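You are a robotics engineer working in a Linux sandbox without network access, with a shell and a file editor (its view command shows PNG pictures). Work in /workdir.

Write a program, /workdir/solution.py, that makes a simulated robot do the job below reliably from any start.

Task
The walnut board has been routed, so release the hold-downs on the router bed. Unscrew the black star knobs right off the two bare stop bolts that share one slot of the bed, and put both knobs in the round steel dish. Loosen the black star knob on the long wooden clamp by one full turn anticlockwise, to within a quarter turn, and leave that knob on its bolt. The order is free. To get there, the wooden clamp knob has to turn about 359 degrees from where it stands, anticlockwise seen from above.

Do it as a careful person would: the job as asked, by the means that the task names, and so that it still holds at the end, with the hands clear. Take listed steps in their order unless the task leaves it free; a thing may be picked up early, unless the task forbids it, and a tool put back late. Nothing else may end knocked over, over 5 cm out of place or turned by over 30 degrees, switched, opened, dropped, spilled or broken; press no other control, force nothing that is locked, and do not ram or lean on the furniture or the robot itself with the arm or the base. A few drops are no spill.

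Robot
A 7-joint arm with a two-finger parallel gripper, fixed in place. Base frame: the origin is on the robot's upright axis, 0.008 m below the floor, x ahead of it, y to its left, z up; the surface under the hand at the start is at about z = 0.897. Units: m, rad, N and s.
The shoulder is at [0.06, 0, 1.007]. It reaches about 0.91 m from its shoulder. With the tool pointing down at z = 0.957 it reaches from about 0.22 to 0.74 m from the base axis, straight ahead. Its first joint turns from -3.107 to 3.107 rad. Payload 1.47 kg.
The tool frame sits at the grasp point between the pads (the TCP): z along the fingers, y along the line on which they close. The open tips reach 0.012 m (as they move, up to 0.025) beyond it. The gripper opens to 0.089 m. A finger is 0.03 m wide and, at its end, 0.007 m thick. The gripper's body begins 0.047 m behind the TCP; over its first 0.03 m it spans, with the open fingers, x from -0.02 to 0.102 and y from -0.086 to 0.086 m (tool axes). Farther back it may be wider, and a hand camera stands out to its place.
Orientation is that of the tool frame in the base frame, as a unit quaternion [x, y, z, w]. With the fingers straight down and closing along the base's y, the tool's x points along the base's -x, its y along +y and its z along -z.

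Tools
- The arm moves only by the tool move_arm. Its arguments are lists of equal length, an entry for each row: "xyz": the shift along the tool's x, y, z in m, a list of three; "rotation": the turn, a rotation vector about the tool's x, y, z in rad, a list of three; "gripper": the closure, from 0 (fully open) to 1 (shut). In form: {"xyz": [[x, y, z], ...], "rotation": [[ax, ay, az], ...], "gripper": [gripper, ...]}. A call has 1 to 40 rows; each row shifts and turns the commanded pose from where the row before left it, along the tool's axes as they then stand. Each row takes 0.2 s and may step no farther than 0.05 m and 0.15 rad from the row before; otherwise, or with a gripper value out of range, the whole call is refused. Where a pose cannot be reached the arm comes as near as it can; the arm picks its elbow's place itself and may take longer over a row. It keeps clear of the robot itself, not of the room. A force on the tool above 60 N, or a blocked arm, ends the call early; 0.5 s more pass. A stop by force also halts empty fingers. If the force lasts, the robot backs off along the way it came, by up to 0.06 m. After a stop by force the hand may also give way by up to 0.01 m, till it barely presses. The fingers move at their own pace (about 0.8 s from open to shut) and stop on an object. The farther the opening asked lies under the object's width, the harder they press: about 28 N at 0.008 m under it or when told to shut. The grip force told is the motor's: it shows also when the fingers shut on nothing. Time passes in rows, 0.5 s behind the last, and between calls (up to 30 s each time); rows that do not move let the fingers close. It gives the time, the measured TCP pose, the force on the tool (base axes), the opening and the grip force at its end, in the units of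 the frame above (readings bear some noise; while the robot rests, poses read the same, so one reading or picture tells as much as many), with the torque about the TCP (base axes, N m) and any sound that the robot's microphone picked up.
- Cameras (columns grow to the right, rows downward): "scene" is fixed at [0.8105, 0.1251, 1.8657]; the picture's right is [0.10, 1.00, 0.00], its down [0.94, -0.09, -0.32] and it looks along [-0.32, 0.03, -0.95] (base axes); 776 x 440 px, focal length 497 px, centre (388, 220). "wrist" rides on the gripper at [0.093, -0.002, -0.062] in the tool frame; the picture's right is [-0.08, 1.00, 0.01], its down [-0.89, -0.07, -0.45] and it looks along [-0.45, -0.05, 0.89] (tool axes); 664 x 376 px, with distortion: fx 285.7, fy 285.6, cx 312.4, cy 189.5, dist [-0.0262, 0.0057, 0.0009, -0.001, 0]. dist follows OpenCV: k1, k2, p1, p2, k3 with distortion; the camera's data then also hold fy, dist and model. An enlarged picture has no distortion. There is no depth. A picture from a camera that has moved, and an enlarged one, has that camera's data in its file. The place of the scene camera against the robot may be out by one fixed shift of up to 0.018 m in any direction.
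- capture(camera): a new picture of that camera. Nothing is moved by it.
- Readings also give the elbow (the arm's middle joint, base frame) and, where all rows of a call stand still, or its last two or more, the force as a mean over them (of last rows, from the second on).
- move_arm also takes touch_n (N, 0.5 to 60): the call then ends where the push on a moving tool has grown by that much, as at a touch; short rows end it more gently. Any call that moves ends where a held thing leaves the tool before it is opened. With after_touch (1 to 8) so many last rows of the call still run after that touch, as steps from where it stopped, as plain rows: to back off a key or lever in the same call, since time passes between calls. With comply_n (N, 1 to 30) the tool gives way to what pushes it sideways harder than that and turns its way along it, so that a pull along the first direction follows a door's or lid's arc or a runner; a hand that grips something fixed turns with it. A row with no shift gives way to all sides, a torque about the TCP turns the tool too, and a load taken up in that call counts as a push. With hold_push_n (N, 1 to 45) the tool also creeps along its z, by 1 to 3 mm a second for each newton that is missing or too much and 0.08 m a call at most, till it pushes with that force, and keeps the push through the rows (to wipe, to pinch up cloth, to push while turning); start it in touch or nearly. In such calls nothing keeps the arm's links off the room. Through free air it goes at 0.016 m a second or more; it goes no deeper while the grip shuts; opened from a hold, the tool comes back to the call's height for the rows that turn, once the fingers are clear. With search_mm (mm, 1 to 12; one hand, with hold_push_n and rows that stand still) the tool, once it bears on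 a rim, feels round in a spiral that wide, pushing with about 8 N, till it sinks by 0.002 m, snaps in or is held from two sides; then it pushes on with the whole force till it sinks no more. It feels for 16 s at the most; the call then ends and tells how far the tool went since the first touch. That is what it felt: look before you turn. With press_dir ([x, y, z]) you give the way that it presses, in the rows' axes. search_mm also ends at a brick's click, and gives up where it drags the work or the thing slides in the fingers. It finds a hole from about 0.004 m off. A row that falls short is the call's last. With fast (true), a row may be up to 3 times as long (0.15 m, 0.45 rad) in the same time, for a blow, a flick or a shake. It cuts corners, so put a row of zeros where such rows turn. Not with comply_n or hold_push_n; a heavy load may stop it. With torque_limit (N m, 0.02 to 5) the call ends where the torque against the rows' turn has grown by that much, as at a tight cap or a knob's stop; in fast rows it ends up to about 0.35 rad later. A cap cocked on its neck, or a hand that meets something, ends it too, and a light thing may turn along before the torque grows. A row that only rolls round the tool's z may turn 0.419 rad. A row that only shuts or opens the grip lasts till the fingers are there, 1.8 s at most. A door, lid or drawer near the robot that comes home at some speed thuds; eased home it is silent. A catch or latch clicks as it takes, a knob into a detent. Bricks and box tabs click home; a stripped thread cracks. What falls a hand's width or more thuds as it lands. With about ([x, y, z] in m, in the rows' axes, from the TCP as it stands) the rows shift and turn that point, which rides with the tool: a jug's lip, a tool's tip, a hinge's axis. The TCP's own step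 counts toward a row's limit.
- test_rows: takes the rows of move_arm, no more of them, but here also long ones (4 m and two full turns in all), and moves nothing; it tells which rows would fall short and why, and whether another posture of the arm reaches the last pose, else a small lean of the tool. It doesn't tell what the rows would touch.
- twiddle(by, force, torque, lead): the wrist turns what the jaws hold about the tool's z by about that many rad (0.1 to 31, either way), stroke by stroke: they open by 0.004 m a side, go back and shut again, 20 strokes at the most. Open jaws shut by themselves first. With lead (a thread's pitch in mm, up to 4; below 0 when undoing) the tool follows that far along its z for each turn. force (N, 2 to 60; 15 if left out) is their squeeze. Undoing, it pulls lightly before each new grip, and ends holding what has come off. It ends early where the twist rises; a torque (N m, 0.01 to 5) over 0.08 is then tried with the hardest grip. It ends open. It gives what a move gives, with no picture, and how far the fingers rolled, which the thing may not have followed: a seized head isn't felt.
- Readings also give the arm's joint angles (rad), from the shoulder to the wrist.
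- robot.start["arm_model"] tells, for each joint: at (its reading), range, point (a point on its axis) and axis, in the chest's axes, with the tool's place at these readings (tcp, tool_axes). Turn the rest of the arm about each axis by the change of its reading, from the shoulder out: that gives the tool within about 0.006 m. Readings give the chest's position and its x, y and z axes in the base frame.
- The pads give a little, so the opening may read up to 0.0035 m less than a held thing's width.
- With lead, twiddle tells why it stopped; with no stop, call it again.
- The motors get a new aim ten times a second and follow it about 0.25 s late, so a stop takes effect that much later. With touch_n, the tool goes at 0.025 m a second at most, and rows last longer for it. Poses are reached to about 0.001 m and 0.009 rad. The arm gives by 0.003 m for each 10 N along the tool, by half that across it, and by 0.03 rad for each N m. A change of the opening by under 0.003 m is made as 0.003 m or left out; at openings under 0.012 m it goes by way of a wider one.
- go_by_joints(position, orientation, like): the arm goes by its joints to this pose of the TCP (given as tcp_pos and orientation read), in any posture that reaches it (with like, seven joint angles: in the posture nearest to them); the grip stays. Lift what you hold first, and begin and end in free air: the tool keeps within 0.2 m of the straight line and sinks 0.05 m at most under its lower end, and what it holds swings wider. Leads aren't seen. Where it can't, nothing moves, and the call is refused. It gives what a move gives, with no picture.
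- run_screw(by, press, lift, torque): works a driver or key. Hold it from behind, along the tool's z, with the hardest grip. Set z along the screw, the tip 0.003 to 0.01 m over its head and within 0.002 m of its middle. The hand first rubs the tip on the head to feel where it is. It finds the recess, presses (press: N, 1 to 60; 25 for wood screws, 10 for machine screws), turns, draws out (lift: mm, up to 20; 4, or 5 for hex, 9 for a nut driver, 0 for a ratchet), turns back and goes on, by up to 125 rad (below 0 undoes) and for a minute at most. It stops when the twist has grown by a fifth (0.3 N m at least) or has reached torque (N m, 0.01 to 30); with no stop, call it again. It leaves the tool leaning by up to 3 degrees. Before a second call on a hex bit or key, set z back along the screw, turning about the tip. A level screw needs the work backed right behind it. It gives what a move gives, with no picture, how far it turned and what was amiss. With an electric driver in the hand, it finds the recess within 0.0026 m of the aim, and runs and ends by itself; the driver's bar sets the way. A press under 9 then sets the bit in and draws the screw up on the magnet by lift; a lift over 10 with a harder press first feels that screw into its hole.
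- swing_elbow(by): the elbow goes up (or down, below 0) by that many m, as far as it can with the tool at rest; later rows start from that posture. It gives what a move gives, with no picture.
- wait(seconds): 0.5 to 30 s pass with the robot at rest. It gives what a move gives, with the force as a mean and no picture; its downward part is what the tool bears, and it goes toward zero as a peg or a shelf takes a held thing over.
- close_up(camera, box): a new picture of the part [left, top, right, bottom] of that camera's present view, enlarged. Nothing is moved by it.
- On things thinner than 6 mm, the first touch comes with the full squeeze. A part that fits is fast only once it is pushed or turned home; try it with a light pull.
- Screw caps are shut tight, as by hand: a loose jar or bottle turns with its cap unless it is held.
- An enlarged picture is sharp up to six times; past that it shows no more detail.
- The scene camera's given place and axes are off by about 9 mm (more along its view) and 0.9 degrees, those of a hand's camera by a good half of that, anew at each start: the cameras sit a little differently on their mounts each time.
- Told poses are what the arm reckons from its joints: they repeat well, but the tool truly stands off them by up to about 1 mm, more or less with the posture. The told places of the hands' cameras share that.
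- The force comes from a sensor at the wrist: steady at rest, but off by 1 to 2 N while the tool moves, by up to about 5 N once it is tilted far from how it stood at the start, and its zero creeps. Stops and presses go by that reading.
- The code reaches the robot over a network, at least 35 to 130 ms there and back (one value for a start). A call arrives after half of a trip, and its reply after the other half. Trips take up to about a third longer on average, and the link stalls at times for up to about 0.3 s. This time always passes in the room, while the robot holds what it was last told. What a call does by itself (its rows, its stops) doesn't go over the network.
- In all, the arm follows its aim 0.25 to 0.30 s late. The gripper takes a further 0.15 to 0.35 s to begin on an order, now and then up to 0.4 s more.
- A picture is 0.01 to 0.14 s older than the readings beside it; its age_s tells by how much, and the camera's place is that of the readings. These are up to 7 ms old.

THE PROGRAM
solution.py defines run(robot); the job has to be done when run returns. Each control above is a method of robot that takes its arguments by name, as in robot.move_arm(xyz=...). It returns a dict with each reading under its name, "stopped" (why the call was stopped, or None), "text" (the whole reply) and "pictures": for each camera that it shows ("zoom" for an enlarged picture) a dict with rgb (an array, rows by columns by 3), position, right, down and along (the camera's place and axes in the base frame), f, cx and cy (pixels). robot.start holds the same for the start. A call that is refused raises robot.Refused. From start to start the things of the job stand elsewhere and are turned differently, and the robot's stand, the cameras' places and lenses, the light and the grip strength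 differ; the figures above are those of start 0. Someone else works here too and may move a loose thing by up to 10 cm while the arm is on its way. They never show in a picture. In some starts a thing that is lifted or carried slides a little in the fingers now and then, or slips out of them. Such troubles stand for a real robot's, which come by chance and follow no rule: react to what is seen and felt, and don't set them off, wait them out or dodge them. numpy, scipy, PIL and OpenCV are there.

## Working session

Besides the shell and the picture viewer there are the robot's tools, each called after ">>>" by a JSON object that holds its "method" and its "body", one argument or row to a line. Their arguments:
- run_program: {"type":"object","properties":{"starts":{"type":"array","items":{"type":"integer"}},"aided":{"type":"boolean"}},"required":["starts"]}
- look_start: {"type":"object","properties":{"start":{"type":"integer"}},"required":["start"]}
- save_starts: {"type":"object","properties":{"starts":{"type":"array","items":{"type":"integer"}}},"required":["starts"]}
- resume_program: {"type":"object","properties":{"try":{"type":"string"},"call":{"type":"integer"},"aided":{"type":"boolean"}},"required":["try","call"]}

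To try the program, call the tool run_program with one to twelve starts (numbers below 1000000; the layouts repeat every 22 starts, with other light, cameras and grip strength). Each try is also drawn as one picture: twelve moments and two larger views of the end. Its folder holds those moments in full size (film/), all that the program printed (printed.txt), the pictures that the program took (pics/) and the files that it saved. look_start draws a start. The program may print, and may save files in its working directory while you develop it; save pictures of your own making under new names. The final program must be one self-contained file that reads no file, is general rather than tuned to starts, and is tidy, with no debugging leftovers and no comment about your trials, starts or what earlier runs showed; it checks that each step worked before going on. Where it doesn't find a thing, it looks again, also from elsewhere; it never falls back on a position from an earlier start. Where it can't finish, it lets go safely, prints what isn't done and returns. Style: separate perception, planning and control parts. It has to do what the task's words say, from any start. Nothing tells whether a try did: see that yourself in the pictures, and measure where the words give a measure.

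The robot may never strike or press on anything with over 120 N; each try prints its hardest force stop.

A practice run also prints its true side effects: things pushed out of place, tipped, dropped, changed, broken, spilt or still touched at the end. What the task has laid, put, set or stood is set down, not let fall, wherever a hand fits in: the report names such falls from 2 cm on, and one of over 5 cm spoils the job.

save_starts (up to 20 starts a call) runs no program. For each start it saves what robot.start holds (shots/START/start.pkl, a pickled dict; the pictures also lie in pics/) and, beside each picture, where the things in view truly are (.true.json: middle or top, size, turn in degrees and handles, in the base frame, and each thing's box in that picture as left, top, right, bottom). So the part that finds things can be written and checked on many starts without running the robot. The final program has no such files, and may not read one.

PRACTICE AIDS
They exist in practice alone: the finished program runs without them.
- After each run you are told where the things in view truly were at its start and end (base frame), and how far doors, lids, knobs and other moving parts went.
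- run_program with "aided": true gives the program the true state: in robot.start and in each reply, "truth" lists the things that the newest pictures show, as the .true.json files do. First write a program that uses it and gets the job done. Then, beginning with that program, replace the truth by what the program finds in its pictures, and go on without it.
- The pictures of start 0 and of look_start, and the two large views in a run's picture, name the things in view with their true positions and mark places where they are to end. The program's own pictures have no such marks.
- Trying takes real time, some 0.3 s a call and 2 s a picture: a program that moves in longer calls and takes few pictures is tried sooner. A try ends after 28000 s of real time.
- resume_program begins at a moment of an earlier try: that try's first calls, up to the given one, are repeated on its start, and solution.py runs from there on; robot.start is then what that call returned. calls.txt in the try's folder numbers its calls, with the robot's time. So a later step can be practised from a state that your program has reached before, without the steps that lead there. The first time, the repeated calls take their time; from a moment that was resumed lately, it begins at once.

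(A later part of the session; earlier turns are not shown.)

>>> {"method": "run_program", "body": {
  "starts": [1001,1002,1003,1004,1005,1006,1007,1008]
}}

```text
start 1001: the program ran to its end; ended at 750 s after 427 calls; force stops 0; side effects: none; picture: runs/030_start1001/film.png
truly, at the start (base frame, m): front stop bolt middle [0.563, 0.287, 0.927], slid to -0.4786 (shut -0.487, open 1.018); knob dish middle [0.485, 0.151, 0.941], turned 58.0 degrees; rear stop bolt middle [0.656, 0.399, 0.927], slid to -0.6594 (shut -0.815, open 0.69); wooden clamp knob middle [0.426, 0.628, 0.986], turned to -126.7 degrees (shut -180.0, open 1800.0); brush cup middle [0.672, 0.033, 0.972], turned 18.0 degrees; front stop knob middle [0.562, 0.287, 0.948], turned -40.0 degrees
truly, at the end (base frame, m): front stop bolt middle [0.563, 0.286, 0.927], slid to -0.4786 (shut -0.487, open 1.018); knob dish middle [0.485, 0.151, 0.941], turned 58.0 degrees; rear stop bolt middle [0.656, 0.399, 0.927], slid to -0.6594 (shut -0.815, open 0.69); wooden clamp knob middle [0.427, 0.628, 0.987], turned to 233.3 degrees (shut -180.0, open 1800.0); front stop knob middle [0.493, 0.182, 0.947], turned -17.0 degrees; rear stop knob middle [0.475, 0.116, 0.947], turned 11.0 degrees; brush cup middle [0.672, 0.033, 0.972], turned 18.0 degrees; primary mouse button middle [0.174, 0.373, 0.942], slid to -0.0 (shut 0.0, open 0.002); scroll wheel middle [0.161, 0.372, 0.942], turned to 0.0 degrees (shut 0.0, open 360.0); secondary mouse button middle [0.148, 0.371, 0.942], slid to -0.0 (shut 0.0, open 0.002)
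truly, parts that move: front stop bolt slides from -487 (shut) to 1018 (open) mm: -478.6 at the start, -479.3 to -478.2 on the way, -478.6 at the end; rear stop bolt slides from -815 (shut) to 690 (open) mm: -659.4 at the start, -660.1 to -658.1 on the way, -659.4 at the end; wooden clamp knob turns from -180 (shut) to 1800 (open) degrees: -126.7 at the start, -126.7 to 233.3 on the way, 233.3 at the end; primary mouse button slides from 0 (shut) to 2 (open) mm: -0 at the start, -0 to -0 on the way, -0 at the end; scroll wheel turns from 0 (shut) to 360 (open) degrees: 0 at the start, 0 to 0 on the way, 0 at the end; secondary mouse button slides from 0 (shut) to 2 (open) mm: -0 at the start, -0 to -0 on the way, -0 at the end; jog wheel turns from 0 (shut) to 360 (open) degrees: -0 at the start, -0 to -0 on the way, -0 at the end; step selector dial turns from -35 (shut) to 35 (open) degrees: -0 at the start, -0 to -0 on the way, -0 at the end
Done: the clamp is loosened by one turn and both stop knobs are in the dish.

start 1002: the program ran to its end; ended at 655 s after 338 calls; force stops 0; side effects: none; picture: runs/030_start1002/film.png
truly, at the start (base frame, m): front stop bolt middle [0.434, 0.046, 0.835], slid to -0.4384 (shut -0.446, open 0.932); knob dish middle [0.298, -0.127, 0.85], turned 48.0 degrees; rear stop bolt middle [0.568, 0.055, 0.835], slid to -0.604 (shut -0.746, open 0.632); wooden clamp knob middle [0.574, 0.352, 0.889], turned to -128.0 degrees (shut -180.0, open 1800.0); primary mouse button middle [0.233, 0.365, 0.849], slid to -0.0 (shut 0.0, open 0.001); scroll wheel middle [0.227, 0.354, 0.849], turned to 0.0 degrees (shut 0.0, open 360.0); secondary mouse button middle [0.22, 0.344, 0.849], slid to -0.0 (shut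 0.0, open 0.001); jog wheel middle [0.447, 0.406, 0.876], turned to 0.0 degrees (shut 0.0, open 360.0); computer mouse middle [0.204, 0.368, 0.845], turned -30.0 degrees; step selector dial middle [0.511, 0.399, 0.876], turned to 0.0 degrees (shut -35.0, open 35.0); axis selector dial middle [0.506, 0.431, 0.876], turned to -15.0 degrees (shut -45.0, open 45.0); jog pendant middle [0.5, 0.414, 0.847], turned -81.0 degrees; emergency stop button middle [0.551, 0.422, 0.884], slid to 0.0 (shut 0.0, open 0.004); brass setting block middle [0.508, 0.502, 0.838], turned -86.0 degrees; wooden clamp arm middle [0.599, 0.351, 0.845], turned to 0.0 degrees (shut 0.0, open 80.0); front stop knob middle [0.434, 0.047, 0.854], turned -86.0 degrees
truly, at the end (base frame, m): front stop bolt middle [0.435, 0.046, 0.835], slid to -0.438 (shut -0.446, open 0.932); knob dish middle [0.298, -0.127, 0.85], turned 48.0 degrees; rear stop bolt middle [0.568, 0.055, 0.835], slid to -0.6042 (shut -0.746, open 0.632); wooden clamp knob middle [0.574, 0.352, 0.89], turned to 231.7 degrees (shut -180.0, open 1800.0); rear stop knob middle [0.283, -0.149, 0.855], turned -43.0 degrees; front stop knob middle [0.314, -0.101, 0.855], turned -35.0 degrees; lid middle [0.49, -0.169, 1.058], turned 50.0 degrees; mineral spirits middle [0.49, -0.169, 0.946], turned 50.0 degrees; seat slat middle [0.606, -0.289, 0.834], turned 9.0 degrees; seat slat middle [0.578, -0.358, 0.845], turned 5.0 degrees; seat slat middle [0.575, -0.355, 0.834], turned 2.0 degrees; eraser middle [0.675, -0.173, 0.833], turned -137.0 degrees; spiral bit middle [0.438, -0.497, 0.835], turned -138.0 degrees
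truly, parts that move: front stop bolt slides from -446 (shut) to 932 (open) mm: -438.4 at the start, -440 to -436.8 on the way, -438 at the end; rear stop bolt slides from -746 (shut) to 632 (open) mm: -604 at the start, -605.6 to -602.8 on the way, -604.2 at the end; wooden clamp knob turns from -180 (shut) to 1800 (open) degrees: -128 at the start, -128 to 231.7 on the way, 231.7 at the end; primary mouse button slides from 0 (shut) to 1 (open) mm: -0 at the start, -0 to -0 on the way, -0 at the end; scroll wheel turns from 0 (shut) to 360 (open) degrees: 0 at the start, 0 to 0 on the way, 0 at the end; secondary mouse button slides from 0 (shut) to 1 (open) mm: -0 at the start, -0 to -0 on the way, -0 at the end; jog wheel turns from 0 (shut) to 360 (open) degrees: 0 at the start, 0 to 0 on the way, 0 at the end; step selector dial turns from -35 (shut) to 35 (open) degrees: 0 at the start, 0 to 0 on the way, 0 at the end
Done: the clamp is loosened by one turn and both stop knobs are in the dish.

start 1003: the program ran to its end; ended at 639 s after 333 calls; force stops 0; side effects: none; picture: runs/030_start1003/film.png
truly, at the start (base frame, m): front stop bolt middle [0.522, 0.19, 0.821], slid to -0.4243 (shut -0.432, open 0.902); knob dish middle [0.525, -0.023, 0.834], turned 2.0 degrees; rear stop bolt middle [0.623, 0.271, 0.821], slid to -0.5845 (shut -0.722, open 0.612); wooden clamp knob middle [0.463, 0.511, 0.873], turned to -129.1 degrees (shut -180.0, open 1800.0); primary mouse button middle [0.193, 0.335, 0.834], slid to -0.0 (shut 0.0, open 0.001); scroll wheel middle [0.182, 0.336, 0.834], turned to 0.0 degrees (shut 0.0, open 360.0); secondary mouse button middle [0.17, 0.337, 0.834], slid to -0.0 (shut 0.0, open 0.001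); computer mouse middle [0.183, 0.361, 0.83], turned -93.0 degrees; jog wheel middle [0.333, 0.483, 0.86], turned to 0.0 degrees (shut 0.0, open 360.0); step selector dial middle [0.387, 0.513, 0.86], turned to 0.0 degrees (shut -35.0, open 35.0); axis selector dial middle [0.365, 0.536, 0.86], turned to -15.0 degrees (shut -45.0, open 45.0); jog pendant middle [0.37, 0.519, 0.832], turned -46.0 degrees; emergency stop button middle [0.406, 0.553, 0.868], slid to 0.0 (shut 0.0, open 0.004); brass setting block middle [0.328, 0.593, 0.823], turned -51.0 degrees; front stop knob middle [0.521, 0.191, 0.839], turned -51.0 degrees; wooden clamp arm middle [0.484, 0.524, 0.83], turned to 0.0 degrees (shut 0.0, open 80.0)
truly, at the end (base frame, m): front stop bolt middle [0.522, 0.19, 0.821], slid to -0.4242 (shut -0.432, open 0.902); knob dish middle [0.525, -0.023, 0.834], turned 2.0 degrees; rear stop bolt middle [0.623, 0.271, 0.821], slid to -0.5853 (shut -0.722, open 0.612); wooden clamp knob middle [0.464, 0.511, 0.874], turned to 231.1 degrees (shut -180.0, open 1800.0); rear stop knob middle [0.531, -0.05, 0.839], turned 2.0 degrees; front stop knob middle [0.517, 0.007, 0.839], turned 10.0 degrees; lid middle [0.715, 0.151, 1.036], turned 134.0 degrees; mineral spirits middle [0.715, 0.151, 0.928], turned 134.0 degrees; seat slat middle [0.805, -0.003, 0.819], turned 42.0 degrees; seat slat middle [0.832, -0.074, 0.83], turned 41.0 degrees; seat slat middle [0.828, -0.074, 0.819], turned 38.0 degrees
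truly, parts that move: front stop bolt slides from -432 (shut) to 902 (open) mm: -424.3 at the start, -425.6 to -422.5 on the way, -424.2 at the end; rear stop bolt slides from -722 (shut) to 612 (open) mm: -584.5 at the start, -586.7 to -582.9 on the way, -585.3 at the end; wooden clamp knob turns from -180 (shut) to 1800 (open) degrees: -129.1 at the start, -129.1 to 231.1 on the way, 231.1 at the end; primary mouse button slides from 0 (shut) to 1 (open) mm: -0 at the start, -0 to -0 on the way, -0 at the end; scroll wheel turns from 0 (shut) to 360 (open) degrees: 0 at the start, 0 to 0 on the way, 0 at the end; secondary mouse button slides from 0 (shut) to 1 (open) mm: -0 at the start, -0 to -0 on the way, -0 at the end; jog wheel turns from 0 (shut) to 360 (open) degrees: 0 at the start, 0 to 0 on the way, 0 at the end; step selector dial turns from -35 (shut) to 35 (open) degrees: 0 at the start, 0 to 0 on the way, 0 at the end
Done: the clamp is loosened by one turn and both stop knobs are in the dish.

start 1004: the program ran to its end; ended at 670 s after 330 calls; force stops 0; side effects: none; picture: runs/030_start1004/film.png
truly, at the start (base frame, m): front stop bolt middle [0.521, 0.209, 0.817], slid to -0.4225 (shut -0.43, open 0.899); knob dish middle [0.504, 0.005, 0.831], turned 27.0 degrees; rear stop bolt middle [0.612, 0.301, 0.817], slid to -0.5822 (shut -0.719, open 0.609); wooden clamp knob middle [0.428, 0.52, 0.869], turned to -129.2 degrees (shut -180.0, open 1800.0); jog wheel middle [0.301, 0.478, 0.856], turned to 0.0 degrees (shut 0.0, open 360.0); primary mouse button middle [0.186, 0.319, 0.83], slid to -0.0 (shut 0.0, open 0.001); scroll wheel middle [0.175, 0.318, 0.83], turned to 0.0 degrees (shut 0.0, open 360.0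); secondary mouse button middle [0.163, 0.316, 0.83], slid to -0.0 (shut 0.0, open 0.001); computer mouse middle [0.171, 0.343, 0.826], turned -81.0 degrees; step selector dial middle [0.352, 0.514, 0.856], turned to 0.0 degrees (shut -35.0, open 35.0); axis selector dial middle [0.328, 0.534, 0.856], turned to -15.0 degrees (shut -45.0, open 45.0); jog pendant middle [0.335, 0.518, 0.828], turned -40.0 degrees; emergency stop button middle [0.366, 0.556, 0.864], slid to 0.0 (shut 0.0, open 0.004); front stop knob middle [0.52, 0.21, 0.835], turned -45.0 degrees; wooden clamp arm middle [0.446, 0.535, 0.826], turned to 0.0 degrees (shut 0.0, open 80.0); brass setting block middle [0.284, 0.587, 0.819], turned -45.0 degrees
truly, at the end (base frame, m): front stop bolt middle [0.52, 0.209, 0.817], slid to -0.4227 (shut -0.43, open 0.899); knob dish middle [0.504, 0.005, 0.831], turned 27.0 degrees; rear stop bolt middle [0.612, 0.3, 0.817], slid to -0.5824 (shut -0.719, open 0.609); wooden clamp knob middle [0.427, 0.52, 0.87], turned to 230.8 degrees (shut -180.0, open 1800.0); rear stop knob middle [0.508, -0.022, 0.836], turned -5.0 degrees; front stop knob middle [0.5, 0.035, 0.836], turned 2.0 degrees; brush cup middle [0.724, 0.196, 0.857], turned 146.0 degrees; seat slat middle [0.797, 0.058, 0.815], turned 31.0 degrees; seat slat middle [0.881, 0.008, 0.826], turned 46.0 degrees; seat slat middle [0.877, 0.008, 0.815], turned 43.0 degrees
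truly, parts that move: front stop bolt slides from -430 (shut) to 899 (open) mm: -422.5 at the start, -424 to -421.5 on the way, -422.7 at the end; rear stop bolt slides from -719 (shut) to 609 (open) mm: -582.2 at the start, -583.4 to -581.8 on the way, -582.4 at the end; wooden clamp knob turns from -180 (shut) to 1800 (open) degrees: -129.2 at the start, -129.2 to 230.8 on the way, 230.8 at the end; jog wheel turns from 0 (shut) to 360 (open) degrees: 0 at the start, 0 to 0 on the way, 0 at the end; primary mouse button slides from 0 (shut) to 1 (open) mm: -0 at the start, -0 to -0 on the way, -0 at the end; scroll wheel turns from 0 (shut) to 360 (open) degrees: 0 at the start, 0 to 0 on the way, 0 at the end; secondary mouse button slides from 0 (shut) to 1 (open) mm: -0 at the start, -0 to -0 on the way, -0 at the end; step selector dial turns from -35 (shut) to 35 (open) degrees: 0 at the start, 0 to 0 on the way, 0 at the end
Done: the clamp is loosened by one turn and both stop knobs are in the dish.

start 1005: the program ran to its end; ended at 653 s after 334 calls; force stops 0; side effects: none; picture: runs/030_start1005/film.png
truly, at the start (base frame, m): front stop bolt middle [0.455, 0.289, 0.824], slid to -0.4302 (shut -0.438, open 0.915); knob dish middle [0.536, 0.131, 0.836], turned -6.0 degrees; rear stop bolt middle [0.54, 0.389, 0.824], slid to -0.5928 (shut -0.732, open 0.621); wooden clamp knob middle [0.336, 0.597, 0.876], turned to -128.9 degrees (shut -180.0, open 1800.0); front stop knob middle [0.454, 0.289, 0.842], turned -41.0 degrees; rear stop knob middle [0.541, 0.389, 0.842], turned -41.0 degrees; jog wheel middle [0.211, 0.544, 0.863], turned to 0.0 degrees (shut 0.0, open 360.0); wooden clamp bolt middle [0.336, 0.597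, 0.84], slid to -0.0 (shut -0.164, open 1.188); step selector dial middle [0.259, 0.585, 0.863], turned to 0.0 degrees (shut -35.0, open 35.0); wooden clamp arm middle [0.354, 0.613, 0.833], turned to 0.0 degrees (shut 0.0, open 80.0); emergency stop button middle [0.271, 0.628, 0.872], slid to 0.0 (shut 0.0, open 0.004); jog pendant middle [0.242, 0.587, 0.835], turned -36.0 degrees; axis selector dial middle [0.233, 0.603, 0.863], turned to -15.0 degrees (shut -45.0, open 45.0); glue bottle middle [0.722, 0.258, 0.9], turned 122.0 degrees; computer mouse middle [0.085, 0.385, 0.833], turned -38.0 degrees; wood chisel middle [0.758, 0.449, 0.827], turned -126.0 degrees
truly, at the end (base frame, m): front stop bolt middle [0.455, 0.288, 0.824], slid to -0.4304 (shut -0.438, open 0.915); knob dish middle [0.536, 0.131, 0.836], turned -6.0 degrees; rear stop bolt middle [0.54, 0.389, 0.824], slid to -0.5929 (shut -0.732, open 0.621); wooden clamp knob middle [0.335, 0.596, 0.878], turned to 230.4 degrees (shut -180.0, open 1800.0); rear stop knob middle [0.551, 0.106, 0.842], turned 20.0 degrees; front stop knob middle [0.517, 0.155, 0.842], turned 28.0 degrees; glue bottle middle [0.722, 0.258, 0.9], turned 122.0 degrees; seat slat middle [0.775, 0.189, 0.822], turned 41.0 degrees; seat slat middle [0.865, 0.165, 0.833], turned 45.0 degrees; seat slat middle [0.861, 0.165, 0.822], turned 42.0 degrees; spiral bit middle [0.86, -0.001, 0.822], turned 10.0 degrees; wood chisel middle [0.758, 0.449, 0.827], turned -126.0 degrees
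truly, parts that move: front stop bolt slides from -438 (shut) to 915 (open) mm: -430.2 at the start, -432.2 to -429 on the way, -430.4 at the end; rear stop bolt slides from -732 (shut) to 621 (open) mm: -592.8 at the start, -593.8 to -592.3 on the way, -592.9 at the end; wooden clamp knob turns from -180 (shut) to 1800 (open) degrees: -128.9 at the start, -128.9 to 230.5 on the way, 230.4 at the end; jog wheel turns from 0 (shut) to 360 (open) degrees: 0 at the start, 0 to 0 on the way, 0 at the end; wooden clamp bolt slides from -164 (shut) to 1188 (open) mm: -0 at the start, -0.8 to 0.1 on the way, -0.7 at the end; step selector dial turns from -35 (shut) to 35 (open) degrees: 0 at the start, 0 to 0 on the way, 0 at the end; wooden clamp arm turns from 0 (shut) to 80 (open) degrees: 0 at the start, 0 to 0 on the way, 0 at the end; emergency stop button slides from 0 (shut) to 4 (open) mm: 0 at the start, 0 to 0 on the way, 0 at the end
Done: the clamp is loosened by one turn and both stop knobs are in the dish.

start 1006: the program ran to its end; ended at 648 s after 330 calls; force stops 0; side effects: none; picture: runs/030_start1006/film.png
truly, at the start (base frame, m): front stop bolt middle [0.506, 0.23, 0.805], slid to -0.419 (shut -0.426, open 0.891); knob dish middle [0.611, 0.064, 0.817], turned 30.0 degrees; rear stop bolt middle [0.604, 0.313, 0.805], slid to -0.5773 (shut -0.713, open 0.604); wooden clamp knob middle [0.439, 0.544, 0.856], turned to -129.3 degrees (shut -180.0, open 1800.0); front stop knob middle [0.505, 0.231, 0.823], turned -50.0 degrees; rear stop knob middle [0.605, 0.313, 0.823], turned -50.0 degrees; lid middle [0.63, -0.167, 1.017], turned 63.0 degrees; primary mouse button middle [0.169, 0.353, 0.818], slid to -0.0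 (shut 0.0, open 0.001); secondary mouse button middle [0.152, 0.337, 0.818], slid to -0.0 (shut 0.0, open 0.001); jog wheel middle [0.311, 0.513, 0.844], turned to 0.0 degrees (shut 0.0, open 360.0); computer mouse middle [0.144, 0.364, 0.814], turned -48.0 degrees; mineral spirits middle [0.63, -0.167, 0.911], turned 63.0 degrees; step selector dial middle [0.363, 0.545, 0.844], turned to 0.0 degrees (shut -35.0, open 35.0)
truly, at the end (base frame, m): front stop bolt middle [0.507, 0.23, 0.805], slid to -0.4187 (shut -0.426, open 0.891); knob dish middle [0.612, 0.064, 0.817], turned 31.0 degrees; rear stop bolt middle [0.604, 0.313, 0.805], slid to -0.5772 (shut -0.713, open 0.604); wooden clamp knob middle [0.438, 0.544, 0.858], turned to 230.1 degrees (shut -180.0, open 1800.0); front stop knob middle [0.594, 0.08, 0.822], turned 41.0 degrees; rear stop knob middle [0.631, 0.045, 0.822], turned 33.0 degrees; lid middle [0.63, -0.167, 1.017], turned 63.0 degrees; seat slat middle [0.768, 0.057, 0.803], turned 54.0 degrees; mineral spirits middle [0.63, -0.167, 0.911], turned 63.0 degrees; seat slat middle [0.841, 0.027, 0.814], turned 55.0 degrees; seat slat middle [0.837, 0.026, 0.803], turned 52.0 degrees; spiral bit middle [0.876, -0.118, 0.804], turned 46.0 degrees; vee groove bit middle [0.91, -0.225, 0.836], turned -16.0 degrees
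truly, parts that move: front stop bolt slides from -426 (shut) to 891 (open) mm: -419 at the start, -420.5 to -417.6 on the way, -418.7 at the end; rear stop bolt slides from -713 (shut) to 604 (open) mm: -577.3 at the start, -579.2 to -576 on the way, -577.2 at the end; wooden clamp knob turns from -180 (shut) to 1800 (open) degrees: -129.3 at the start, -129.3 to 230.2 on the way, 230.1 at the end; primary mouse button slides from 0 (shut) to 1 (open) mm: -0 at the start, -0 to -0 on the way, -0 at the end; secondary mouse button slides from 0 (shut) to 1 (open) mm: -0 at the start, -0 to -0 on the way, -0 at the end; jog wheel turns from 0 (shut) to 360 (open) degrees: 0 at the start, 0 to 0 on the way, 0 at the end; step selector dial turns from -35 (shut) to 35 (open) degrees: 0 at the start, 0 to 0 on the way, 0 at the end; axis selector dial turns from -45 (shut) to 45 (open) degrees: -15 at the start, -15 to -15 on the way, -15 at the end
Done: the clamp is loosened by one turn and both stop knobs are in the dish.

start 1007: the program ran to its end; ended at 646 s after 331 calls; force stops 0; side effects: none; picture: runs/030_start1007/film.png
truly, at the start (base frame, m): front stop bolt middle [0.512, 0.225, 0.839], slid to -0.43 (shut -0.438, open 0.915); knob dish middle [0.478, 0.029, 0.851], turned -121.0 degrees; rear stop bolt middle [0.606, 0.317, 0.839], slid to -0.5925 (shut -0.732, open 0.62); wooden clamp knob middle [0.422, 0.543, 0.891], turned to -128.3 degrees (shut -180.0, open 1800.0); front stop knob middle [0.511, 0.226, 0.857], turned -46.0 degrees; lid middle [0.722, 0.242, 1.057], turned -105.0 degrees; rear stop knob middle [0.607, 0.317, 0.857], turned -46.0 degrees; mineral spirits middle [0.722, 0.242, 0.948], turned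 -105.0 degrees; secondary mouse button middle [0.165, 0.367, 0.852], slid to -0.0 (shut 0.0, open 0.001); primary mouse button middle [0.173, 0.39, 0.852], slid to -0.0 (shut 0.0, open 0.001)
truly, at the end (base frame, m): front stop bolt middle [0.512, 0.225, 0.839], slid to -0.4301 (shut -0.438, open 0.915); knob dish middle [0.478, 0.029, 0.851], turned -121.0 degrees; rear stop bolt middle [0.606, 0.317, 0.839], slid to -0.5926 (shut -0.732, open 0.62); wooden clamp knob middle [0.422, 0.543, 0.893], turned to 231.0 degrees (shut -180.0, open 1800.0); front stop knob middle [0.474, 0.056, 0.857], turned -2.0 degrees; rear stop knob middle [0.477, 0.002, 0.857], turned -11.0 degrees; lid middle [0.722, 0.242, 1.057], turned -105.0 degrees; mineral spirits middle [0.722, 0.242, 0.948], turned -105.0 degrees; seat slat middle [0.797, 0.05, 0.837], turned 40.0 degrees
truly, parts that move: front stop bolt slides from -438 (shut) to 915 (open) mm: -430 at the start, -431.7 to -429.1 on the way, -430.1 at the end; rear stop bolt slides from -732 (shut) to 620 (open) mm: -592.5 at the start, -594.3 to -591.5 on the way, -592.6 at the end; wooden clamp knob turns from -180 (shut) to 1800 (open) degrees: -128.3 at the start, -128.3 to 231 on the way, 231 at the end; secondary mouse button slides from 0 (shut) to 1 (open) mm: -0 at the start, -0 to -0 on the way, -0 at the end; primary mouse button slides from 0 (shut) to 1 (open) mm: -0 at the start, -0 to -0 on the way, -0 at the end; jog wheel turns from 0 (shut) to 360 (open) degrees: 0 at the start, 0 to 0 on the way, 0 at the end; scroll wheel turns from 0 (shut) to 360 (open) degrees: 0 at the start, 0 to 0 on the way, 0 at the end; step selector dial turns from -35 (shut) to 35 (open) degrees: 0 at the start, 0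 to 0 on the way, 0 at the end
Done: the clamp is loosened by one turn and both stop knobs are in the dish.

start 1008: the program ran to its end; ended at 641 s after 326 calls; force stops 0; side effects: none; picture: runs/030_start1008/film.png
truly, at the start (base frame, m): front stop bolt middle [0.577, 0.14, 0.798], slid to -0.4164 (shut -0.424, open 0.886); knob dish middle [0.706, -0.027, 0.811], turned 53.0 degrees; rear stop bolt middle [0.67, 0.227, 0.798], slid to -0.5737 (shut -0.709, open 0.601); wooden clamp knob middle [0.497, 0.45, 0.848], turned to -129.3 degrees (shut -180.0, open 1800.0); front stop knob middle [0.576, 0.141, 0.815], turned -47.0 degrees; rear stop knob middle [0.671, 0.227, 0.815], turned -47.0 degrees; secondary mouse button middle [0.216, 0.273, 0.811], slid to -0.0 (shut 0.0, open 0.001); scroll wheel middle [0.218, 0.285, 0.81], turned to 0.0 degrees (shut 0.0, open 360.0); primary mouse button middle [0.219, 0.296, 0.811], slid to -0.0 (shut 0.0, open 0.001); computer mouse middle [0.193, 0.287, 0.807], turned -6.0 degrees
truly, at the end (base frame, m): front stop bolt middle [0.577, 0.14, 0.798], slid to -0.4161 (shut -0.424, open 0.886); knob dish middle [0.706, -0.027, 0.811], turned 53.0 degrees; rear stop bolt middle [0.67, 0.227, 0.798], slid to -0.5739 (shut -0.709, open 0.601); wooden clamp knob middle [0.497, 0.449, 0.85], turned to 230.9 degrees (shut -180.0, open 1800.0); front stop knob middle [0.685, -0.008, 0.816], turned 40.0 degrees; rear stop knob middle [0.725, -0.048, 0.816], turned 69.0 degrees; seat slat middle [0.879, -0.041, 0.796], turned 45.0 degrees; glue bottle middle [0.828, 0.171, 0.872], turned -85.0 degrees; seat slat middle [0.924, -0.072, 0.806], turned 44.0 degrees; seat slat middle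 [0.92, -0.072, 0.796], turned 41.0 degrees; mineral spirits middle [0.868, -0.248, 0.903], turned -118.0 degrees; eraser middle [0.922, 0.136, 0.796], turned -40.0 degrees; spiral bit middle [0.948, -0.209, 0.796], turned 36.0 degrees; try square middle [1.012, 0.158, 0.8], turned -72.0 degrees; wood chisel middle [0.936, 0.262, 0.801], turned -108.0 degrees
truly, parts that move: front stop bolt slides from -424 (shut) to 886 (open) mm: -416.4 at the start, -417.7 to -415.4 on the way, -416.1 at the end; rear stop bolt slides from -709 (shut) to 601 (open) mm: -573.7 at the start, -574.9 to -573.2 on the way, -573.9 at the end; wooden clamp knob turns from -180 (shut) to 1800 (open) degrees: -129.3 at the start, -129.3 to 230.9 on the way, 230.9 at the end; secondary mouse button slides from 0 (shut) to 1 (open) mm: -0 at the start, -0 to -0 on the way, -0 at the end; scroll wheel turns from 0 (shut) to 360 (open) degrees: 0 at the start, 0 to 0 on the way, 0 at the end; primary mouse button slides from 0 (shut) to 1 (open) mm: -0 at the start, -0 to -0 on the way, -0 at the end; jog wheel turns from 0 (shut) to 360 (open) degrees: 0 at the start, 0 to 0 on the way, 0 at the end; step selector dial turns from -35 (shut) to 35 (open) degrees: 0 at the start, 0 to 0 on the way, 0 at the end
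Done: the clamp is loosened by one turn and both stop knobs are in the dish.
```

```bash
cd /workdir; wc -l solution.py; cat parts/0_head.py parts/1_perception.py parts/2_planning.py parts/3_control.py | diff - solution.py | head; md5sum solution.py
```

```text
1207 solution.py
b6e66000d6656a8070612006e0005a10  solution.py
```

>>> {"method": "run_program", "body": {
  "starts": [1009,1010,1011,1012,1013,1014,1015]
}}

```text
start 1009: the program ran to its end; ended at 790 s after 373 calls; force stops 0; side effects: none; picture: runs/031_start1009/film.png
truly, at the start (base frame, m): front stop bolt middle [0.59, 0.089, 0.822], slid to -0.43 (shut -0.438, open 0.915); knob dish middle [0.488, -0.075, 0.834], turned 87.0 degrees; rear stop bolt middle [0.69, 0.175, 0.822], slid to -0.5925 (shut -0.732, open 0.62); wooden clamp knob middle [0.52, 0.412, 0.874], turned to -128.3 degrees (shut -180.0, open 1800.0); front stop knob middle [0.589, 0.09, 0.84], turned -49.0 degrees; secondary mouse button middle [0.255, 0.244, 0.835], slid to -0.0 (shut 0.0, open 0.001); scroll wheel middle [0.265, 0.25, 0.835], turned to 0.0 degrees (shut 0.0, open 360.0); primary mouse button middle [0.276, 0.256, 0.835], slid to -0.0 (shut 0.0, open 0.001); glue bottle middle [0.704, -0.093, 0.898], turned -40.0 degrees; computer mouse middle [0.252, 0.272, 0.831], turned -58.0 degrees; brush cup middle [0.628, -0.251, 0.862], turned 44.0 degrees; rear stop knob middle [0.691, 0.175, 0.84], turned -49.0 degrees; jog wheel middle [0.389, 0.38, 0.861], turned to 0.0 degrees (shut 0.0, open 360.0)
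truly, at the end (base frame, m): front stop bolt middle [0.59, 0.089, 0.822], slid to -0.4298 (shut -0.438, open 0.915); knob dish middle [0.488, -0.075, 0.834], turned 87.0 degrees; rear stop bolt middle [0.691, 0.175, 0.822], slid to -0.5921 (shut -0.732, open 0.62); wooden clamp knob middle [0.52, 0.412, 0.876], turned to 231.5 degrees (shut -180.0, open 1800.0); rear stop knob middle [0.48, -0.105, 0.84], turned 11.0 degrees; front stop knob middle [0.498, -0.047, 0.84], turned 127.0 degrees; glue bottle middle [0.704, -0.093, 0.898], turned -40.0 degrees; brush cup middle [0.628, -0.251, 0.862], turned 44.0 degrees; primary mouse button middle [0.276, 0.256, 0.835], slid to -0.0 (shut 0.0, open 0.001); scroll wheel middle [0.265, 0.25, 0.835], turned to 0.0 degrees (shut 0.0, open 360.0); secondary mouse button middle [0.255, 0.244, 0.835], slid to -0.0 (shut 0.0, open 0.001)
truly, parts that move: front stop bolt slides from -438 (shut) to 915 (open) mm: -430 at the start, -431 to -429.3 on the way, -429.8 at the end; rear stop bolt slides from -732 (shut) to 620 (open) mm: -592.5 at the start, -593.7 to -591.8 on the way, -592.1 at the end; wooden clamp knob turns from -180 (shut) to 1800 (open) degrees: -128.3 at the start, -128.3 to 231.6 on the way, 231.5 at the end; secondary mouse button slides from 0 (shut) to 1 (open) mm: -0 at the start, -0 to -0 on the way, -0 at the end; scroll wheel turns from 0 (shut) to 360 (open) degrees: 0 at the start, 0 to 0 on the way, 0 at the end; primary mouse button slides from 0 (shut) to 1 (open) mm: -0 at the start, -0 to -0 on the way, -0 at the end; jog wheel turns from 0 (shut) to 360 (open) degrees: 0 at the start, 0 to 0 on the way, 0 at the end; step selector dial turns from -35 (shut) to 35 (open) degrees: 0 at the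 start, 0 to 0 on the way, 0 at the end
Done: the clamp is loosened by one turn and both stop knobs are in the dish.

start 1010: the program ran to its end; ended at 636 s after 327 calls; force stops 0; side effects: none; picture: runs/031_start1010/film.png
truly, at the start (base frame, m): knob dish middle [0.664, -0.091, 0.829], turned -95.0 degrees; rear stop bolt middle [0.714, 0.215, 0.816], slid to -0.588 (shut -0.726, open 0.616); wooden clamp knob middle [0.542, 0.447, 0.868], turned to -129.1 degrees (shut -180.0, open 1800.0); jog wheel middle [0.412, 0.413, 0.855], turned to 0.0 degrees (shut 0.0, open 360.0); primary mouse button middle [0.263, 0.276, 0.829], slid to -0.0 (shut 0.0, open 0.001); scroll wheel middle [0.263, 0.264, 0.829], turned to 0.0 degrees (shut 0.0, open 360.0); axis selector dial middle [0.442, 0.467, 0.855], turned to -15.0 degrees (shut -45.0, open 45.0); secondary mouse button middle [0.263, 0.252, 0.829], slid to -0.0 (shut 0.0, open 0.001); computer mouse middle [0.237, 0.264, 0.825], turned 0.0 degrees; step selector dial middle [0.464, 0.446, 0.855], turned to 0.0 degrees (shut -35.0, open 35.0); brass setting block middle [0.401, 0.523, 0.818], turned -48.0 degrees; jog pendant middle [0.447, 0.451, 0.826], turned -43.0 degrees; emergency stop button middle [0.482, 0.487, 0.863], slid to 0.0 (shut 0.0, open 0.004); pendant cord middle [0.288, 0.471, 0.678]; wooden clamp arm middle [0.561, 0.461, 0.825], turned to 0.0 degrees (shut 0.0, open 80.0)
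truly, at the end (base frame, m): front stop bolt middle [0.616, 0.128, 0.816], slid to -0.4278 (shut -0.434, open 0.908); knob dish middle [0.664, -0.091, 0.829], turned -95.0 degrees; rear stop bolt middle [0.714, 0.214, 0.816], slid to -0.5884 (shut -0.726, open 0.616); wooden clamp knob middle [0.541, 0.447, 0.869], turned to 230.7 degrees (shut -180.0, open 1800.0); rear stop knob middle [0.671, -0.116, 0.834], turned 41.0 degrees; front stop knob middle [0.655, -0.066, 0.834], turned 13.0 degrees; lid middle [0.832, 0.05, 1.032], turned 178.0 degrees; mineral spirits middle [0.832, 0.05, 0.924], turned 178.0 degrees; seat slat middle [0.892, -0.077, 0.814], turned 36.0 degrees; seat slat middle [0.926, -0.134, 0.825], turned 42.0 degrees; seat slat middle [0.922, -0.133, 0.814], turned 39.0 degrees
truly, parts that move: rear stop bolt slides from -726 (shut) to 616 (open) mm: -588 at the start, -589.3 to -587.9 on the way, -588.4 at the end; wooden clamp knob turns from -180 (shut) to 1800 (open) degrees: -129.1 at the start, -129.1 to 230.7 on the way, 230.7 at the end; jog wheel turns from 0 (shut) to 360 (open) degrees: 0 at the start, 0 to 0 on the way, 0 at the end; primary mouse button slides from 0 (shut) to 1 (open) mm: -0 at the start, -0 to -0 on the way, -0 at the end; scroll wheel turns from 0 (shut) to 360 (open) degrees: 0 at the start, 0 to 0 on the way, 0 at the end; axis selector dial turns from -45 (shut) to 45 (open) degrees: -15 at the start, -15 to -15 on the way, -15 at the end; secondary mouse button slides from 0 (shut) to 1 (open) mm: -0 at the start, -0 to -0 on the way, -0 at the end; step selector dial turns from -35 (shut) to 35 (open) degrees: 0 at the start, 0 to 0 on the way, 0 at the end
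Done: the clamp is loosened by one turn and both stop knobs are in the dish.

start 1011: the program ran to its end; ended at 627 s after 326 calls; force stops 0; side effects: none; picture: runs/031_start1011/film.png
truly, at the start (base frame, m): knob dish middle [0.584, -0.021, 0.817], turned 152.0 degrees; wooden clamp knob middle [0.548, 0.466, 0.855], turned to -128.8 degrees (shut -180.0, open 1800.0); computer mouse middle [0.221, 0.31, 0.814], turned -24.0 degrees; secondary mouse button middle [0.239, 0.289, 0.817], slid to -0.0 (shut 0.0, open 0.001); scroll wheel middle [0.244, 0.3, 0.817], turned to 0.0 degrees (shut 0.0, open 360.0); primary mouse button middle [0.249, 0.31, 0.817], slid to -0.0 (shut 0.0, open 0.001); jog wheel middle [0.42, 0.437, 0.843], turned to 0.0 degrees (shut 0.0, open 360.0); axis selector dial middle [0.451, 0.489, 0.843], turned to -15.0 degrees (shut -45.0, open 45.0); step selector dial middle [0.473, 0.468, 0.843], turned to 0.0 degrees (shut -35.0, open 35.0)
truly, at the end (base frame, m): front stop bolt middle [0.612, 0.155, 0.804], slid to -0.4147 (shut -0.422, open 0.883); knob dish middle [0.584, -0.021, 0.817], turned 152.0 degrees; rear stop bolt middle [0.709, 0.236, 0.804], slid to -0.5716 (shut -0.706, open 0.599); wooden clamp knob middle [0.548, 0.466, 0.857], turned to 231.7 degrees (shut -180.0, open 1800.0); front stop knob middle [0.581, 0.004, 0.822], turned 0.0 degrees; rear stop knob middle [0.586, -0.047, 0.822], turned -8.0 degrees; brush cup middle [0.776, 0.006, 0.844], turned 96.0 degrees; glue bottle middle [0.728, -0.192, 0.878], turned -148.0 degrees
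truly, parts that move: wooden clamp knob turns from -180 (shut) to 1800 (open) degrees: -128.8 at the start, -128.8 to 231.7 on the way, 231.7 at the end; secondary mouse button slides from 0 (shut) to 1 (open) mm: -0 at the start, -0 to -0 on the way, -0 at the end; scroll wheel turns from 0 (shut) to 360 (open) degrees: 0 at the start, 0 to 0 on the way, 0 at the end; primary mouse button slides from 0 (shut) to 1 (open) mm: -0 at the start, -0 to -0 on the way, -0 at the end; jog wheel turns from 0 (shut) to 360 (open) degrees: 0 at the start, 0 to 0 on the way, 0 at the end; axis selector dial turns from -45 (shut) to 45 (open) degrees: -15 at the start, -15 to -15 on the way, -15 at the end; step selector dial turns from -35 (shut) to 35 (open) degrees: 0 at the start, 0 to 0 on the way, 0 at the end; front stop bolt slides from -422 (shut) to 883 (open) mm: -415 at the start, -415.8 to -413.8 on the way, -414.7 at the end
Done: the clamp is loosened by one turn and both stop knobs are in the dish.

start 1012: the program ran to its end; ended at 750 s after 407 calls; force stops 0; side effects: none; picture: runs/031_start1012/film.png
truly, at the start (base frame, m): knob dish middle [0.649, -0.166, 0.919], turned 180.0 degrees; rear stop bolt middle [0.717, 0.155, 0.905], slid to -0.6415 (shut -0.793, open 0.671); wooden clamp knob middle [0.535, 0.413, 0.962], turned to -127.2 degrees (shut -180.0, open 1800.0); primary mouse button middle [0.228, 0.251, 0.92], slid to -0.0 (shut 0.0, open 0.002); scroll wheel middle [0.215, 0.249, 0.92], turned to 0.0 degrees (shut 0.0, open 360.0); secondary mouse button middle [0.202, 0.247, 0.92], slid to -0.0 (shut 0.0, open 0.002); computer mouse middle [0.211, 0.277, 0.915], turned -81.0 degrees; jog wheel middle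 [0.393, 0.379, 0.948], turned to 0.0 degrees (shut 0.0, open 360.0); axis selector dial middle [0.427, 0.438, 0.948], turned to -15.0 degrees (shut -45.0, open 45.0); step selector dial middle [0.451, 0.414, 0.948], turned to 0.0 degrees (shut -35.0, open 35.0); jog pendant middle [0.433, 0.42, 0.917], turned -45.0 degrees; emergency stop button middle [0.471, 0.458, 0.957], slid to 0.0 (shut 0.0, open 0.005); brass setting block middle [0.384, 0.5, 0.908], turned -50.0 degrees
truly, at the end (base frame, m): front stop bolt middle [0.608, 0.063, 0.905], slid to -0.4653 (shut -0.474, open 0.99); knob dish middle [0.649, -0.166, 0.919], turned 180.0 degrees; rear stop bolt middle [0.717, 0.155, 0.905], slid to -0.6413 (shut -0.793, open 0.671); wooden clamp knob middle [0.535, 0.413, 0.964], turned to 232.2 degrees (shut -180.0, open 1800.0); front stop knob middle [0.638, -0.137, 0.924], turned 53.0 degrees; rear stop knob middle [0.661, -0.195, 0.924], turned 9.0 degrees; glue bottle middle [0.835, -0.028, 0.988], turned -134.0 degrees; seat slat middle [0.89, -0.124, 0.903], turned 16.0 degrees; seat slat middle [0.961, -0.197, 0.915], turned 18.0 degrees; seat slat middle [0.957, -0.195, 0.903], turned 15.0 degrees
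truly, parts that move: rear stop bolt slides from -793 (shut) to 671 (open) mm: -641.5 at the start, -642.4 to -640.8 on the way, -641.3 at the end; wooden clamp knob turns from -180 (shut) to 1800 (open) degrees: -127.2 at the start, -127.2 to 232.2 on the way, 232.2 at the end; primary mouse button slides from 0 (shut) to 2 (open) mm: -0 at the start, -0 to -0 on the way, -0 at the end; scroll wheel turns from 0 (shut) to 360 (open) degrees: 0 at the start, 0 to 0 on the way, 0 at the end; secondary mouse button slides from 0 (shut) to 2 (open) mm: -0 at the start, -0 to -0 on the way, -0 at the end; jog wheel turns from 0 (shut) to 360 (open) degrees: 0 at the start, 0 to 0 on the way, 0 at the end; axis selector dial turns from -45 (shut) to 45 (open) degrees: -15 at the start, -15 to -15 on the way, -15 at the end; step selector dial turns from -35 (shut) to 35 (open) degrees: 0 at the start, 0 to 0 on the way, 0 at the end
Done: the clamp is loosened by one turn and both stop knobs are in the dish.

start 1013: the program ran to its end; ended at 652 s after 330 calls; force stops 0; side effects: none; picture: runs/031_start1013/film.png
truly, at the start (base frame, m): front stop bolt middle [0.538, 0.191, 0.84], slid to -0.4365 (shut -0.444, open 0.928); knob dish middle [0.597, -0.01, 0.854], turned 118.0 degrees; rear stop bolt middle [0.634, 0.284, 0.84], slid to -0.6015 (shut -0.743, open 0.63); wooden clamp knob middle [0.448, 0.514, 0.893], turned to -128.1 degrees (shut -180.0, open 1800.0); secondary mouse button middle [0.176, 0.329, 0.853], slid to -0.0 (shut 0.0, open 0.001); scroll wheel middle [0.184, 0.339, 0.853], turned to 0.0 degrees (shut 0.0, open 360.0); primary mouse button middle [0.191, 0.349, 0.853], slid to -0.0 (shut 0.0, open 0.001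); computer mouse middle [0.163, 0.355, 0.849], turned -38.0 degrees; jog wheel middle [0.317, 0.473, 0.88], turned to 0.0 degrees (shut 0.0, open 360.0); step selector dial middle [0.37, 0.509, 0.88], turned to 0.0 degrees (shut -35.0, open 35.0); axis selector dial middle [0.346, 0.531, 0.88], turned to -15.0 degrees (shut -45.0, open 45.0); jog pendant middle [0.352, 0.514, 0.851], turned -41.0 degrees; emergency stop button middle [0.386, 0.552, 0.888], slid to 0.0 (shut 0.0, open 0.004); front stop knob middle [0.537, 0.192, 0.858], turned -46.0 degrees; brass setting block middle [0.302, 0.586, 0.842], turned -46.0 degrees; wooden clamp arm middle [0.468, 0.529, 0.849], turned to 0.0 degrees (shut 0.0, open 80.0)
truly, at the end (base frame, m): front stop bolt middle [0.539, 0.191, 0.84], slid to -0.4361 (shut -0.444, open 0.928); knob dish middle [0.597, -0.01, 0.854], turned 118.0 degrees; rear stop bolt middle [0.635, 0.284, 0.84], slid to -0.6012 (shut -0.743, open 0.63); wooden clamp knob middle [0.448, 0.514, 0.894], turned to 231.3 degrees (shut -180.0, open 1800.0); rear stop knob middle [0.608, -0.036, 0.859], turned 13.0 degrees; front stop knob middle [0.582, 0.019, 0.859], turned -14.0 degrees; glue bottle middle [0.782, 0.135, 0.917], turned 71.0 degrees; brush cup middle [0.782, -0.202, 0.881], turned -78.0 degrees; seat slat middle [0.861, 0.027, 0.838], turned 46.0 degrees; seat slat middle [0.906, -0.024, 0.849], turned 45.0 degrees; seat slat middle [0.902, -0.024, 0.838], turned 42.0 degrees
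truly, parts that move: front stop bolt slides from -444 (shut) to 928 (open) mm: -436.5 at the start, -437.6 to -435.1 on the way, -436.1 at the end; rear stop bolt slides from -743 (shut) to 630 (open) mm: -601.5 at the start, -602.1 to -600.2 on the way, -601.2 at the end; wooden clamp knob turns from -180 (shut) to 1800 (open) degrees: -128.1 at the start, -128.1 to 231.3 on the way, 231.3 at the end; secondary mouse button slides from 0 (shut) to 1 (open) mm: -0 at the start, -0 to -0 on the way, -0 at the end; scroll wheel turns from 0 (shut) to 360 (open) degrees: 0 at the start, 0 to 0 on the way, 0 at the end; primary mouse button slides from 0 (shut) to 1 (open) mm: -0 at the start, -0 to -0 on the way, -0 at the end; jog wheel turns from 0 (shut) to 360 (open) degrees: 0 at the start, 0 to 0 on the way, 0 at the end; step selector dial turns from -35 (shut) to 35 (open) degrees: 0 at the start, 0 to 0 on the way, 0 at the end
Done: the clamp is loosened by one turn and both stop knobs are in the dish.

start 1014: the program ran to its end; ended at 722 s after 354 calls; force stops 0; side effects: none; picture: runs/031_start1014/film.png
truly, at the start (base frame, m): front stop bolt middle [0.595, 0.113, 0.835], slid to -0.4332 (shut -0.441, open 0.921); knob dish middle [0.63, -0.108, 0.848], turned -33.0 degrees; rear stop bolt middle [0.698, 0.195, 0.835], slid to -0.5968 (shut -0.737, open 0.625); wooden clamp knob middle [0.535, 0.44, 0.888], turned to -128.3 degrees (shut -180.0, open 1800.0); front stop knob middle [0.594, 0.114, 0.853], turned -51.0 degrees; jog wheel middle [0.401, 0.412, 0.874], turned to 0.0 degrees (shut 0.0, open 360.0); step selector dial middle [0.457, 0.442, 0.874], turned to 0.0 degrees (shut -35.0, open 35.0); rear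 stop knob middle [0.699, 0.195, 0.853], turned -51.0 degrees; axis selector dial middle [0.435, 0.465, 0.874], turned to -15.0 degrees (shut -45.0, open 45.0); jog pendant middle [0.44, 0.448, 0.846], turned -46.0 degrees; primary mouse button middle [0.223, 0.258, 0.848], slid to -0.0 (shut 0.0, open 0.001); emergency stop button middle [0.476, 0.483, 0.883], slid to 0.0 (shut 0.0, open 0.004); scroll wheel middle [0.211, 0.255, 0.848], turned to 0.0 degrees (shut 0.0, open 360.0); secondary mouse button middle [0.199, 0.252, 0.848], slid to -0.0 (shut 0.0, open 0.001); wooden clamp arm middle [0.556, 0.453, 0.844], turned to 0.0 degrees (shut 0.0, open 80.0); computer mouse middle [0.205, 0.28, 0.844], turned -75.0 degrees
truly, at the end (base frame, m): front stop bolt middle [0.594, 0.112, 0.835], slid to -0.4336 (shut -0.441, open 0.921); knob dish middle [0.63, -0.108, 0.848], turned -33.0 degrees; rear stop bolt middle [0.697, 0.195, 0.835], slid to -0.5974 (shut -0.737, open 0.625); wooden clamp knob middle [0.534, 0.439, 0.889], turned to 231.9 degrees (shut -180.0, open 1800.0); rear stop knob middle [0.637, -0.138, 0.853], turned -177.0 degrees; front stop knob middle [0.621, -0.082, 0.853], turned 10.0 degrees; brush cup middle [0.837, 0.043, 0.875], turned -158.0 degrees; seat slat middle [0.893, -0.084, 0.833], turned 45.0 degrees; seat slat middle [0.967, -0.165, 0.844], turned 44.0 degrees; seat slat middle [0.963, -0.165, 0.833], turned 41.0 degrees
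truly, parts that move: front stop bolt slides from -441 (shut) to 921 (open) mm: -433.2 at the start, -434.8 to -432 on the way, -433.6 at the end; rear stop bolt slides from -737 (shut) to 625 (open) mm: -596.8 at the start, -598.7 to -596.6 on the way, -597.4 at the end; wooden clamp knob turns from -180 (shut) to 1800 (open) degrees: -128.3 at the start, -128.3 to 231.9 on the way, 231.9 at the end; jog wheel turns from 0 (shut) to 360 (open) degrees: 0 at the start, 0 to 0 on the way, 0 at the end; step selector dial turns from -35 (shut) to 35 (open) degrees: 0 at the start, 0 to 0 on the way, 0 at the end; axis selector dial turns from -45 (shut) to 45 (open) degrees: -15 at the start, -15 to -15 on the way, -15 at the end; primary mouse button slides from 0 (shut) to 1 (open) mm: -0 at the start, -0 to -0 on the way, -0 at the end; emergency stop button slides from 0 (shut) to 4 (open) mm: 0 at the start, 0 to 0 on the way, 0 at the end
Looking for the knob again: a move failed (stopped in row 8: the held thing left the tool; the commanded pose is now the measured one).
Done: the clamp is loosened by one turn and both stop knobs are in the dish.

start 1015: the program ran to its end; ended at 923 s after 480 calls; force stops 0; side effects: none; picture: runs/031_start1015/film.png
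truly, at the start (base frame, m): front stop bolt middle [0.597, 0.216, 0.93], slid to -0.484 (shut -0.493, open 1.029); knob dish middle [0.722, 0.026, 0.946], turned 26.0 degrees; rear stop bolt middle [0.705, 0.317, 0.93], slid to -0.6669 (shut -0.824, open 0.698); wooden clamp knob middle [0.502, 0.575, 0.989], turned to -126.5 degrees (shut -180.0, open 1800.0); secondary mouse button middle [0.21, 0.397, 0.945], slid to -0.0 (shut 0.0, open 0.002); scroll wheel middle [0.214, 0.41, 0.945], turned to 0.0 degrees (shut 0.0, open 360.0); primary mouse button middle [0.217, 0.423, 0.945], slid to -0.0 (shut 0.0, open 0.002); computer mouse middle [0.186, 0.417, 0.94], turned -14.0 degrees; jog wheel middle [0.356, 0.532, 0.974], turned to 0.0 degrees (shut 0.0, open 360.0); step selector dial middle [0.415, 0.571, 0.974], turned to 0.0 degrees (shut -35.0, open 35.0); axis selector dial middle [0.389, 0.595, 0.974], turned to -15.0 degrees (shut -45.0, open 45.0); jog pendant middle [0.396, 0.576, 0.942], turned -42.0 degrees; emergency stop button middle [0.433, 0.618, 0.983], slid to 0.0 (shut 0.0, open 0.005); brass setting block middle [0.341, 0.656, 0.932], turned -47.0 degrees; front stop knob middle [0.596, 0.217, 0.95], turned -47.0 degrees; wooden clamp arm middle [0.524, 0.591, 0.94], turned to 0.0 degrees (shut 0.0, open 80.0)
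truly, at the end (base frame, m): front stop bolt middle [0.597, 0.216, 0.93], slid to -0.484 (shut -0.493, open 1.029); knob dish middle [0.722, 0.026, 0.946], turned 26.0 degrees; rear stop bolt middle [0.705, 0.317, 0.93], slid to -0.6672 (shut -0.824, open 0.698); wooden clamp knob middle [0.502, 0.574, 0.99], turned to 233.7 degrees (shut -180.0, open 1800.0); front stop knob middle [0.701, 0.046, 0.951], turned 153.0 degrees; rear stop knob middle [0.715, -0.009, 0.951], turned 13.0 degrees; brush cup middle [0.481, -0.015, 0.975], turned 159.0 degrees; glue bottle middle [0.717, -0.214, 1.016], turned 46.0 degrees; seat slat middle [0.967, 0.019, 0.928], turned 42.0 degrees; seat slat middle [1.025, -0.032, 0.94], turned 42.0 degrees; seat slat middle [1.021, -0.032, 0.928], turned 39.0 degrees
truly, parts that move: front stop bolt slides from -493 (shut) to 1029 (open) mm: -484 at the start, -485.1 to -483.1 on the way, -484 at the end; rear stop bolt slides from -824 (shut) to 698 (open) mm: -666.9 at the start, -668.3 to -665.8 on the way, -667.2 at the end; wooden clamp knob turns from -180 (shut) to 1800 (open) degrees: -126.5 at the start, -126.5 to 233.7 on the way, 233.7 at the end; secondary mouse button slides from 0 (shut) to 2 (open) mm: -0 at the start, -0 to -0 on the way, -0 at the end; scroll wheel turns from 0 (shut) to 360 (open) degrees: 0 at the start, 0 to 0 on the way, 0 at the end; primary mouse button slides from 0 (shut) to 2 (open) mm: -0 at the start, -0 to -0 on the way, -0 at the end; jog wheel turns from 0 (shut) to 360 (open) degrees: 0 at the start, 0 to 0 on the way, 0 at the end; step selector dial turns from -35 (shut) to 35 (open) degrees: 0 at the start, 0 to 0 on the way, 0 at the end
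Looking for the knob again: a move failed (stopped in row 7: the held thing left the tool; the commanded pose is now the measured one).
Done: the clamp is loosened by one turn and both stop knobs are in the dish.
```

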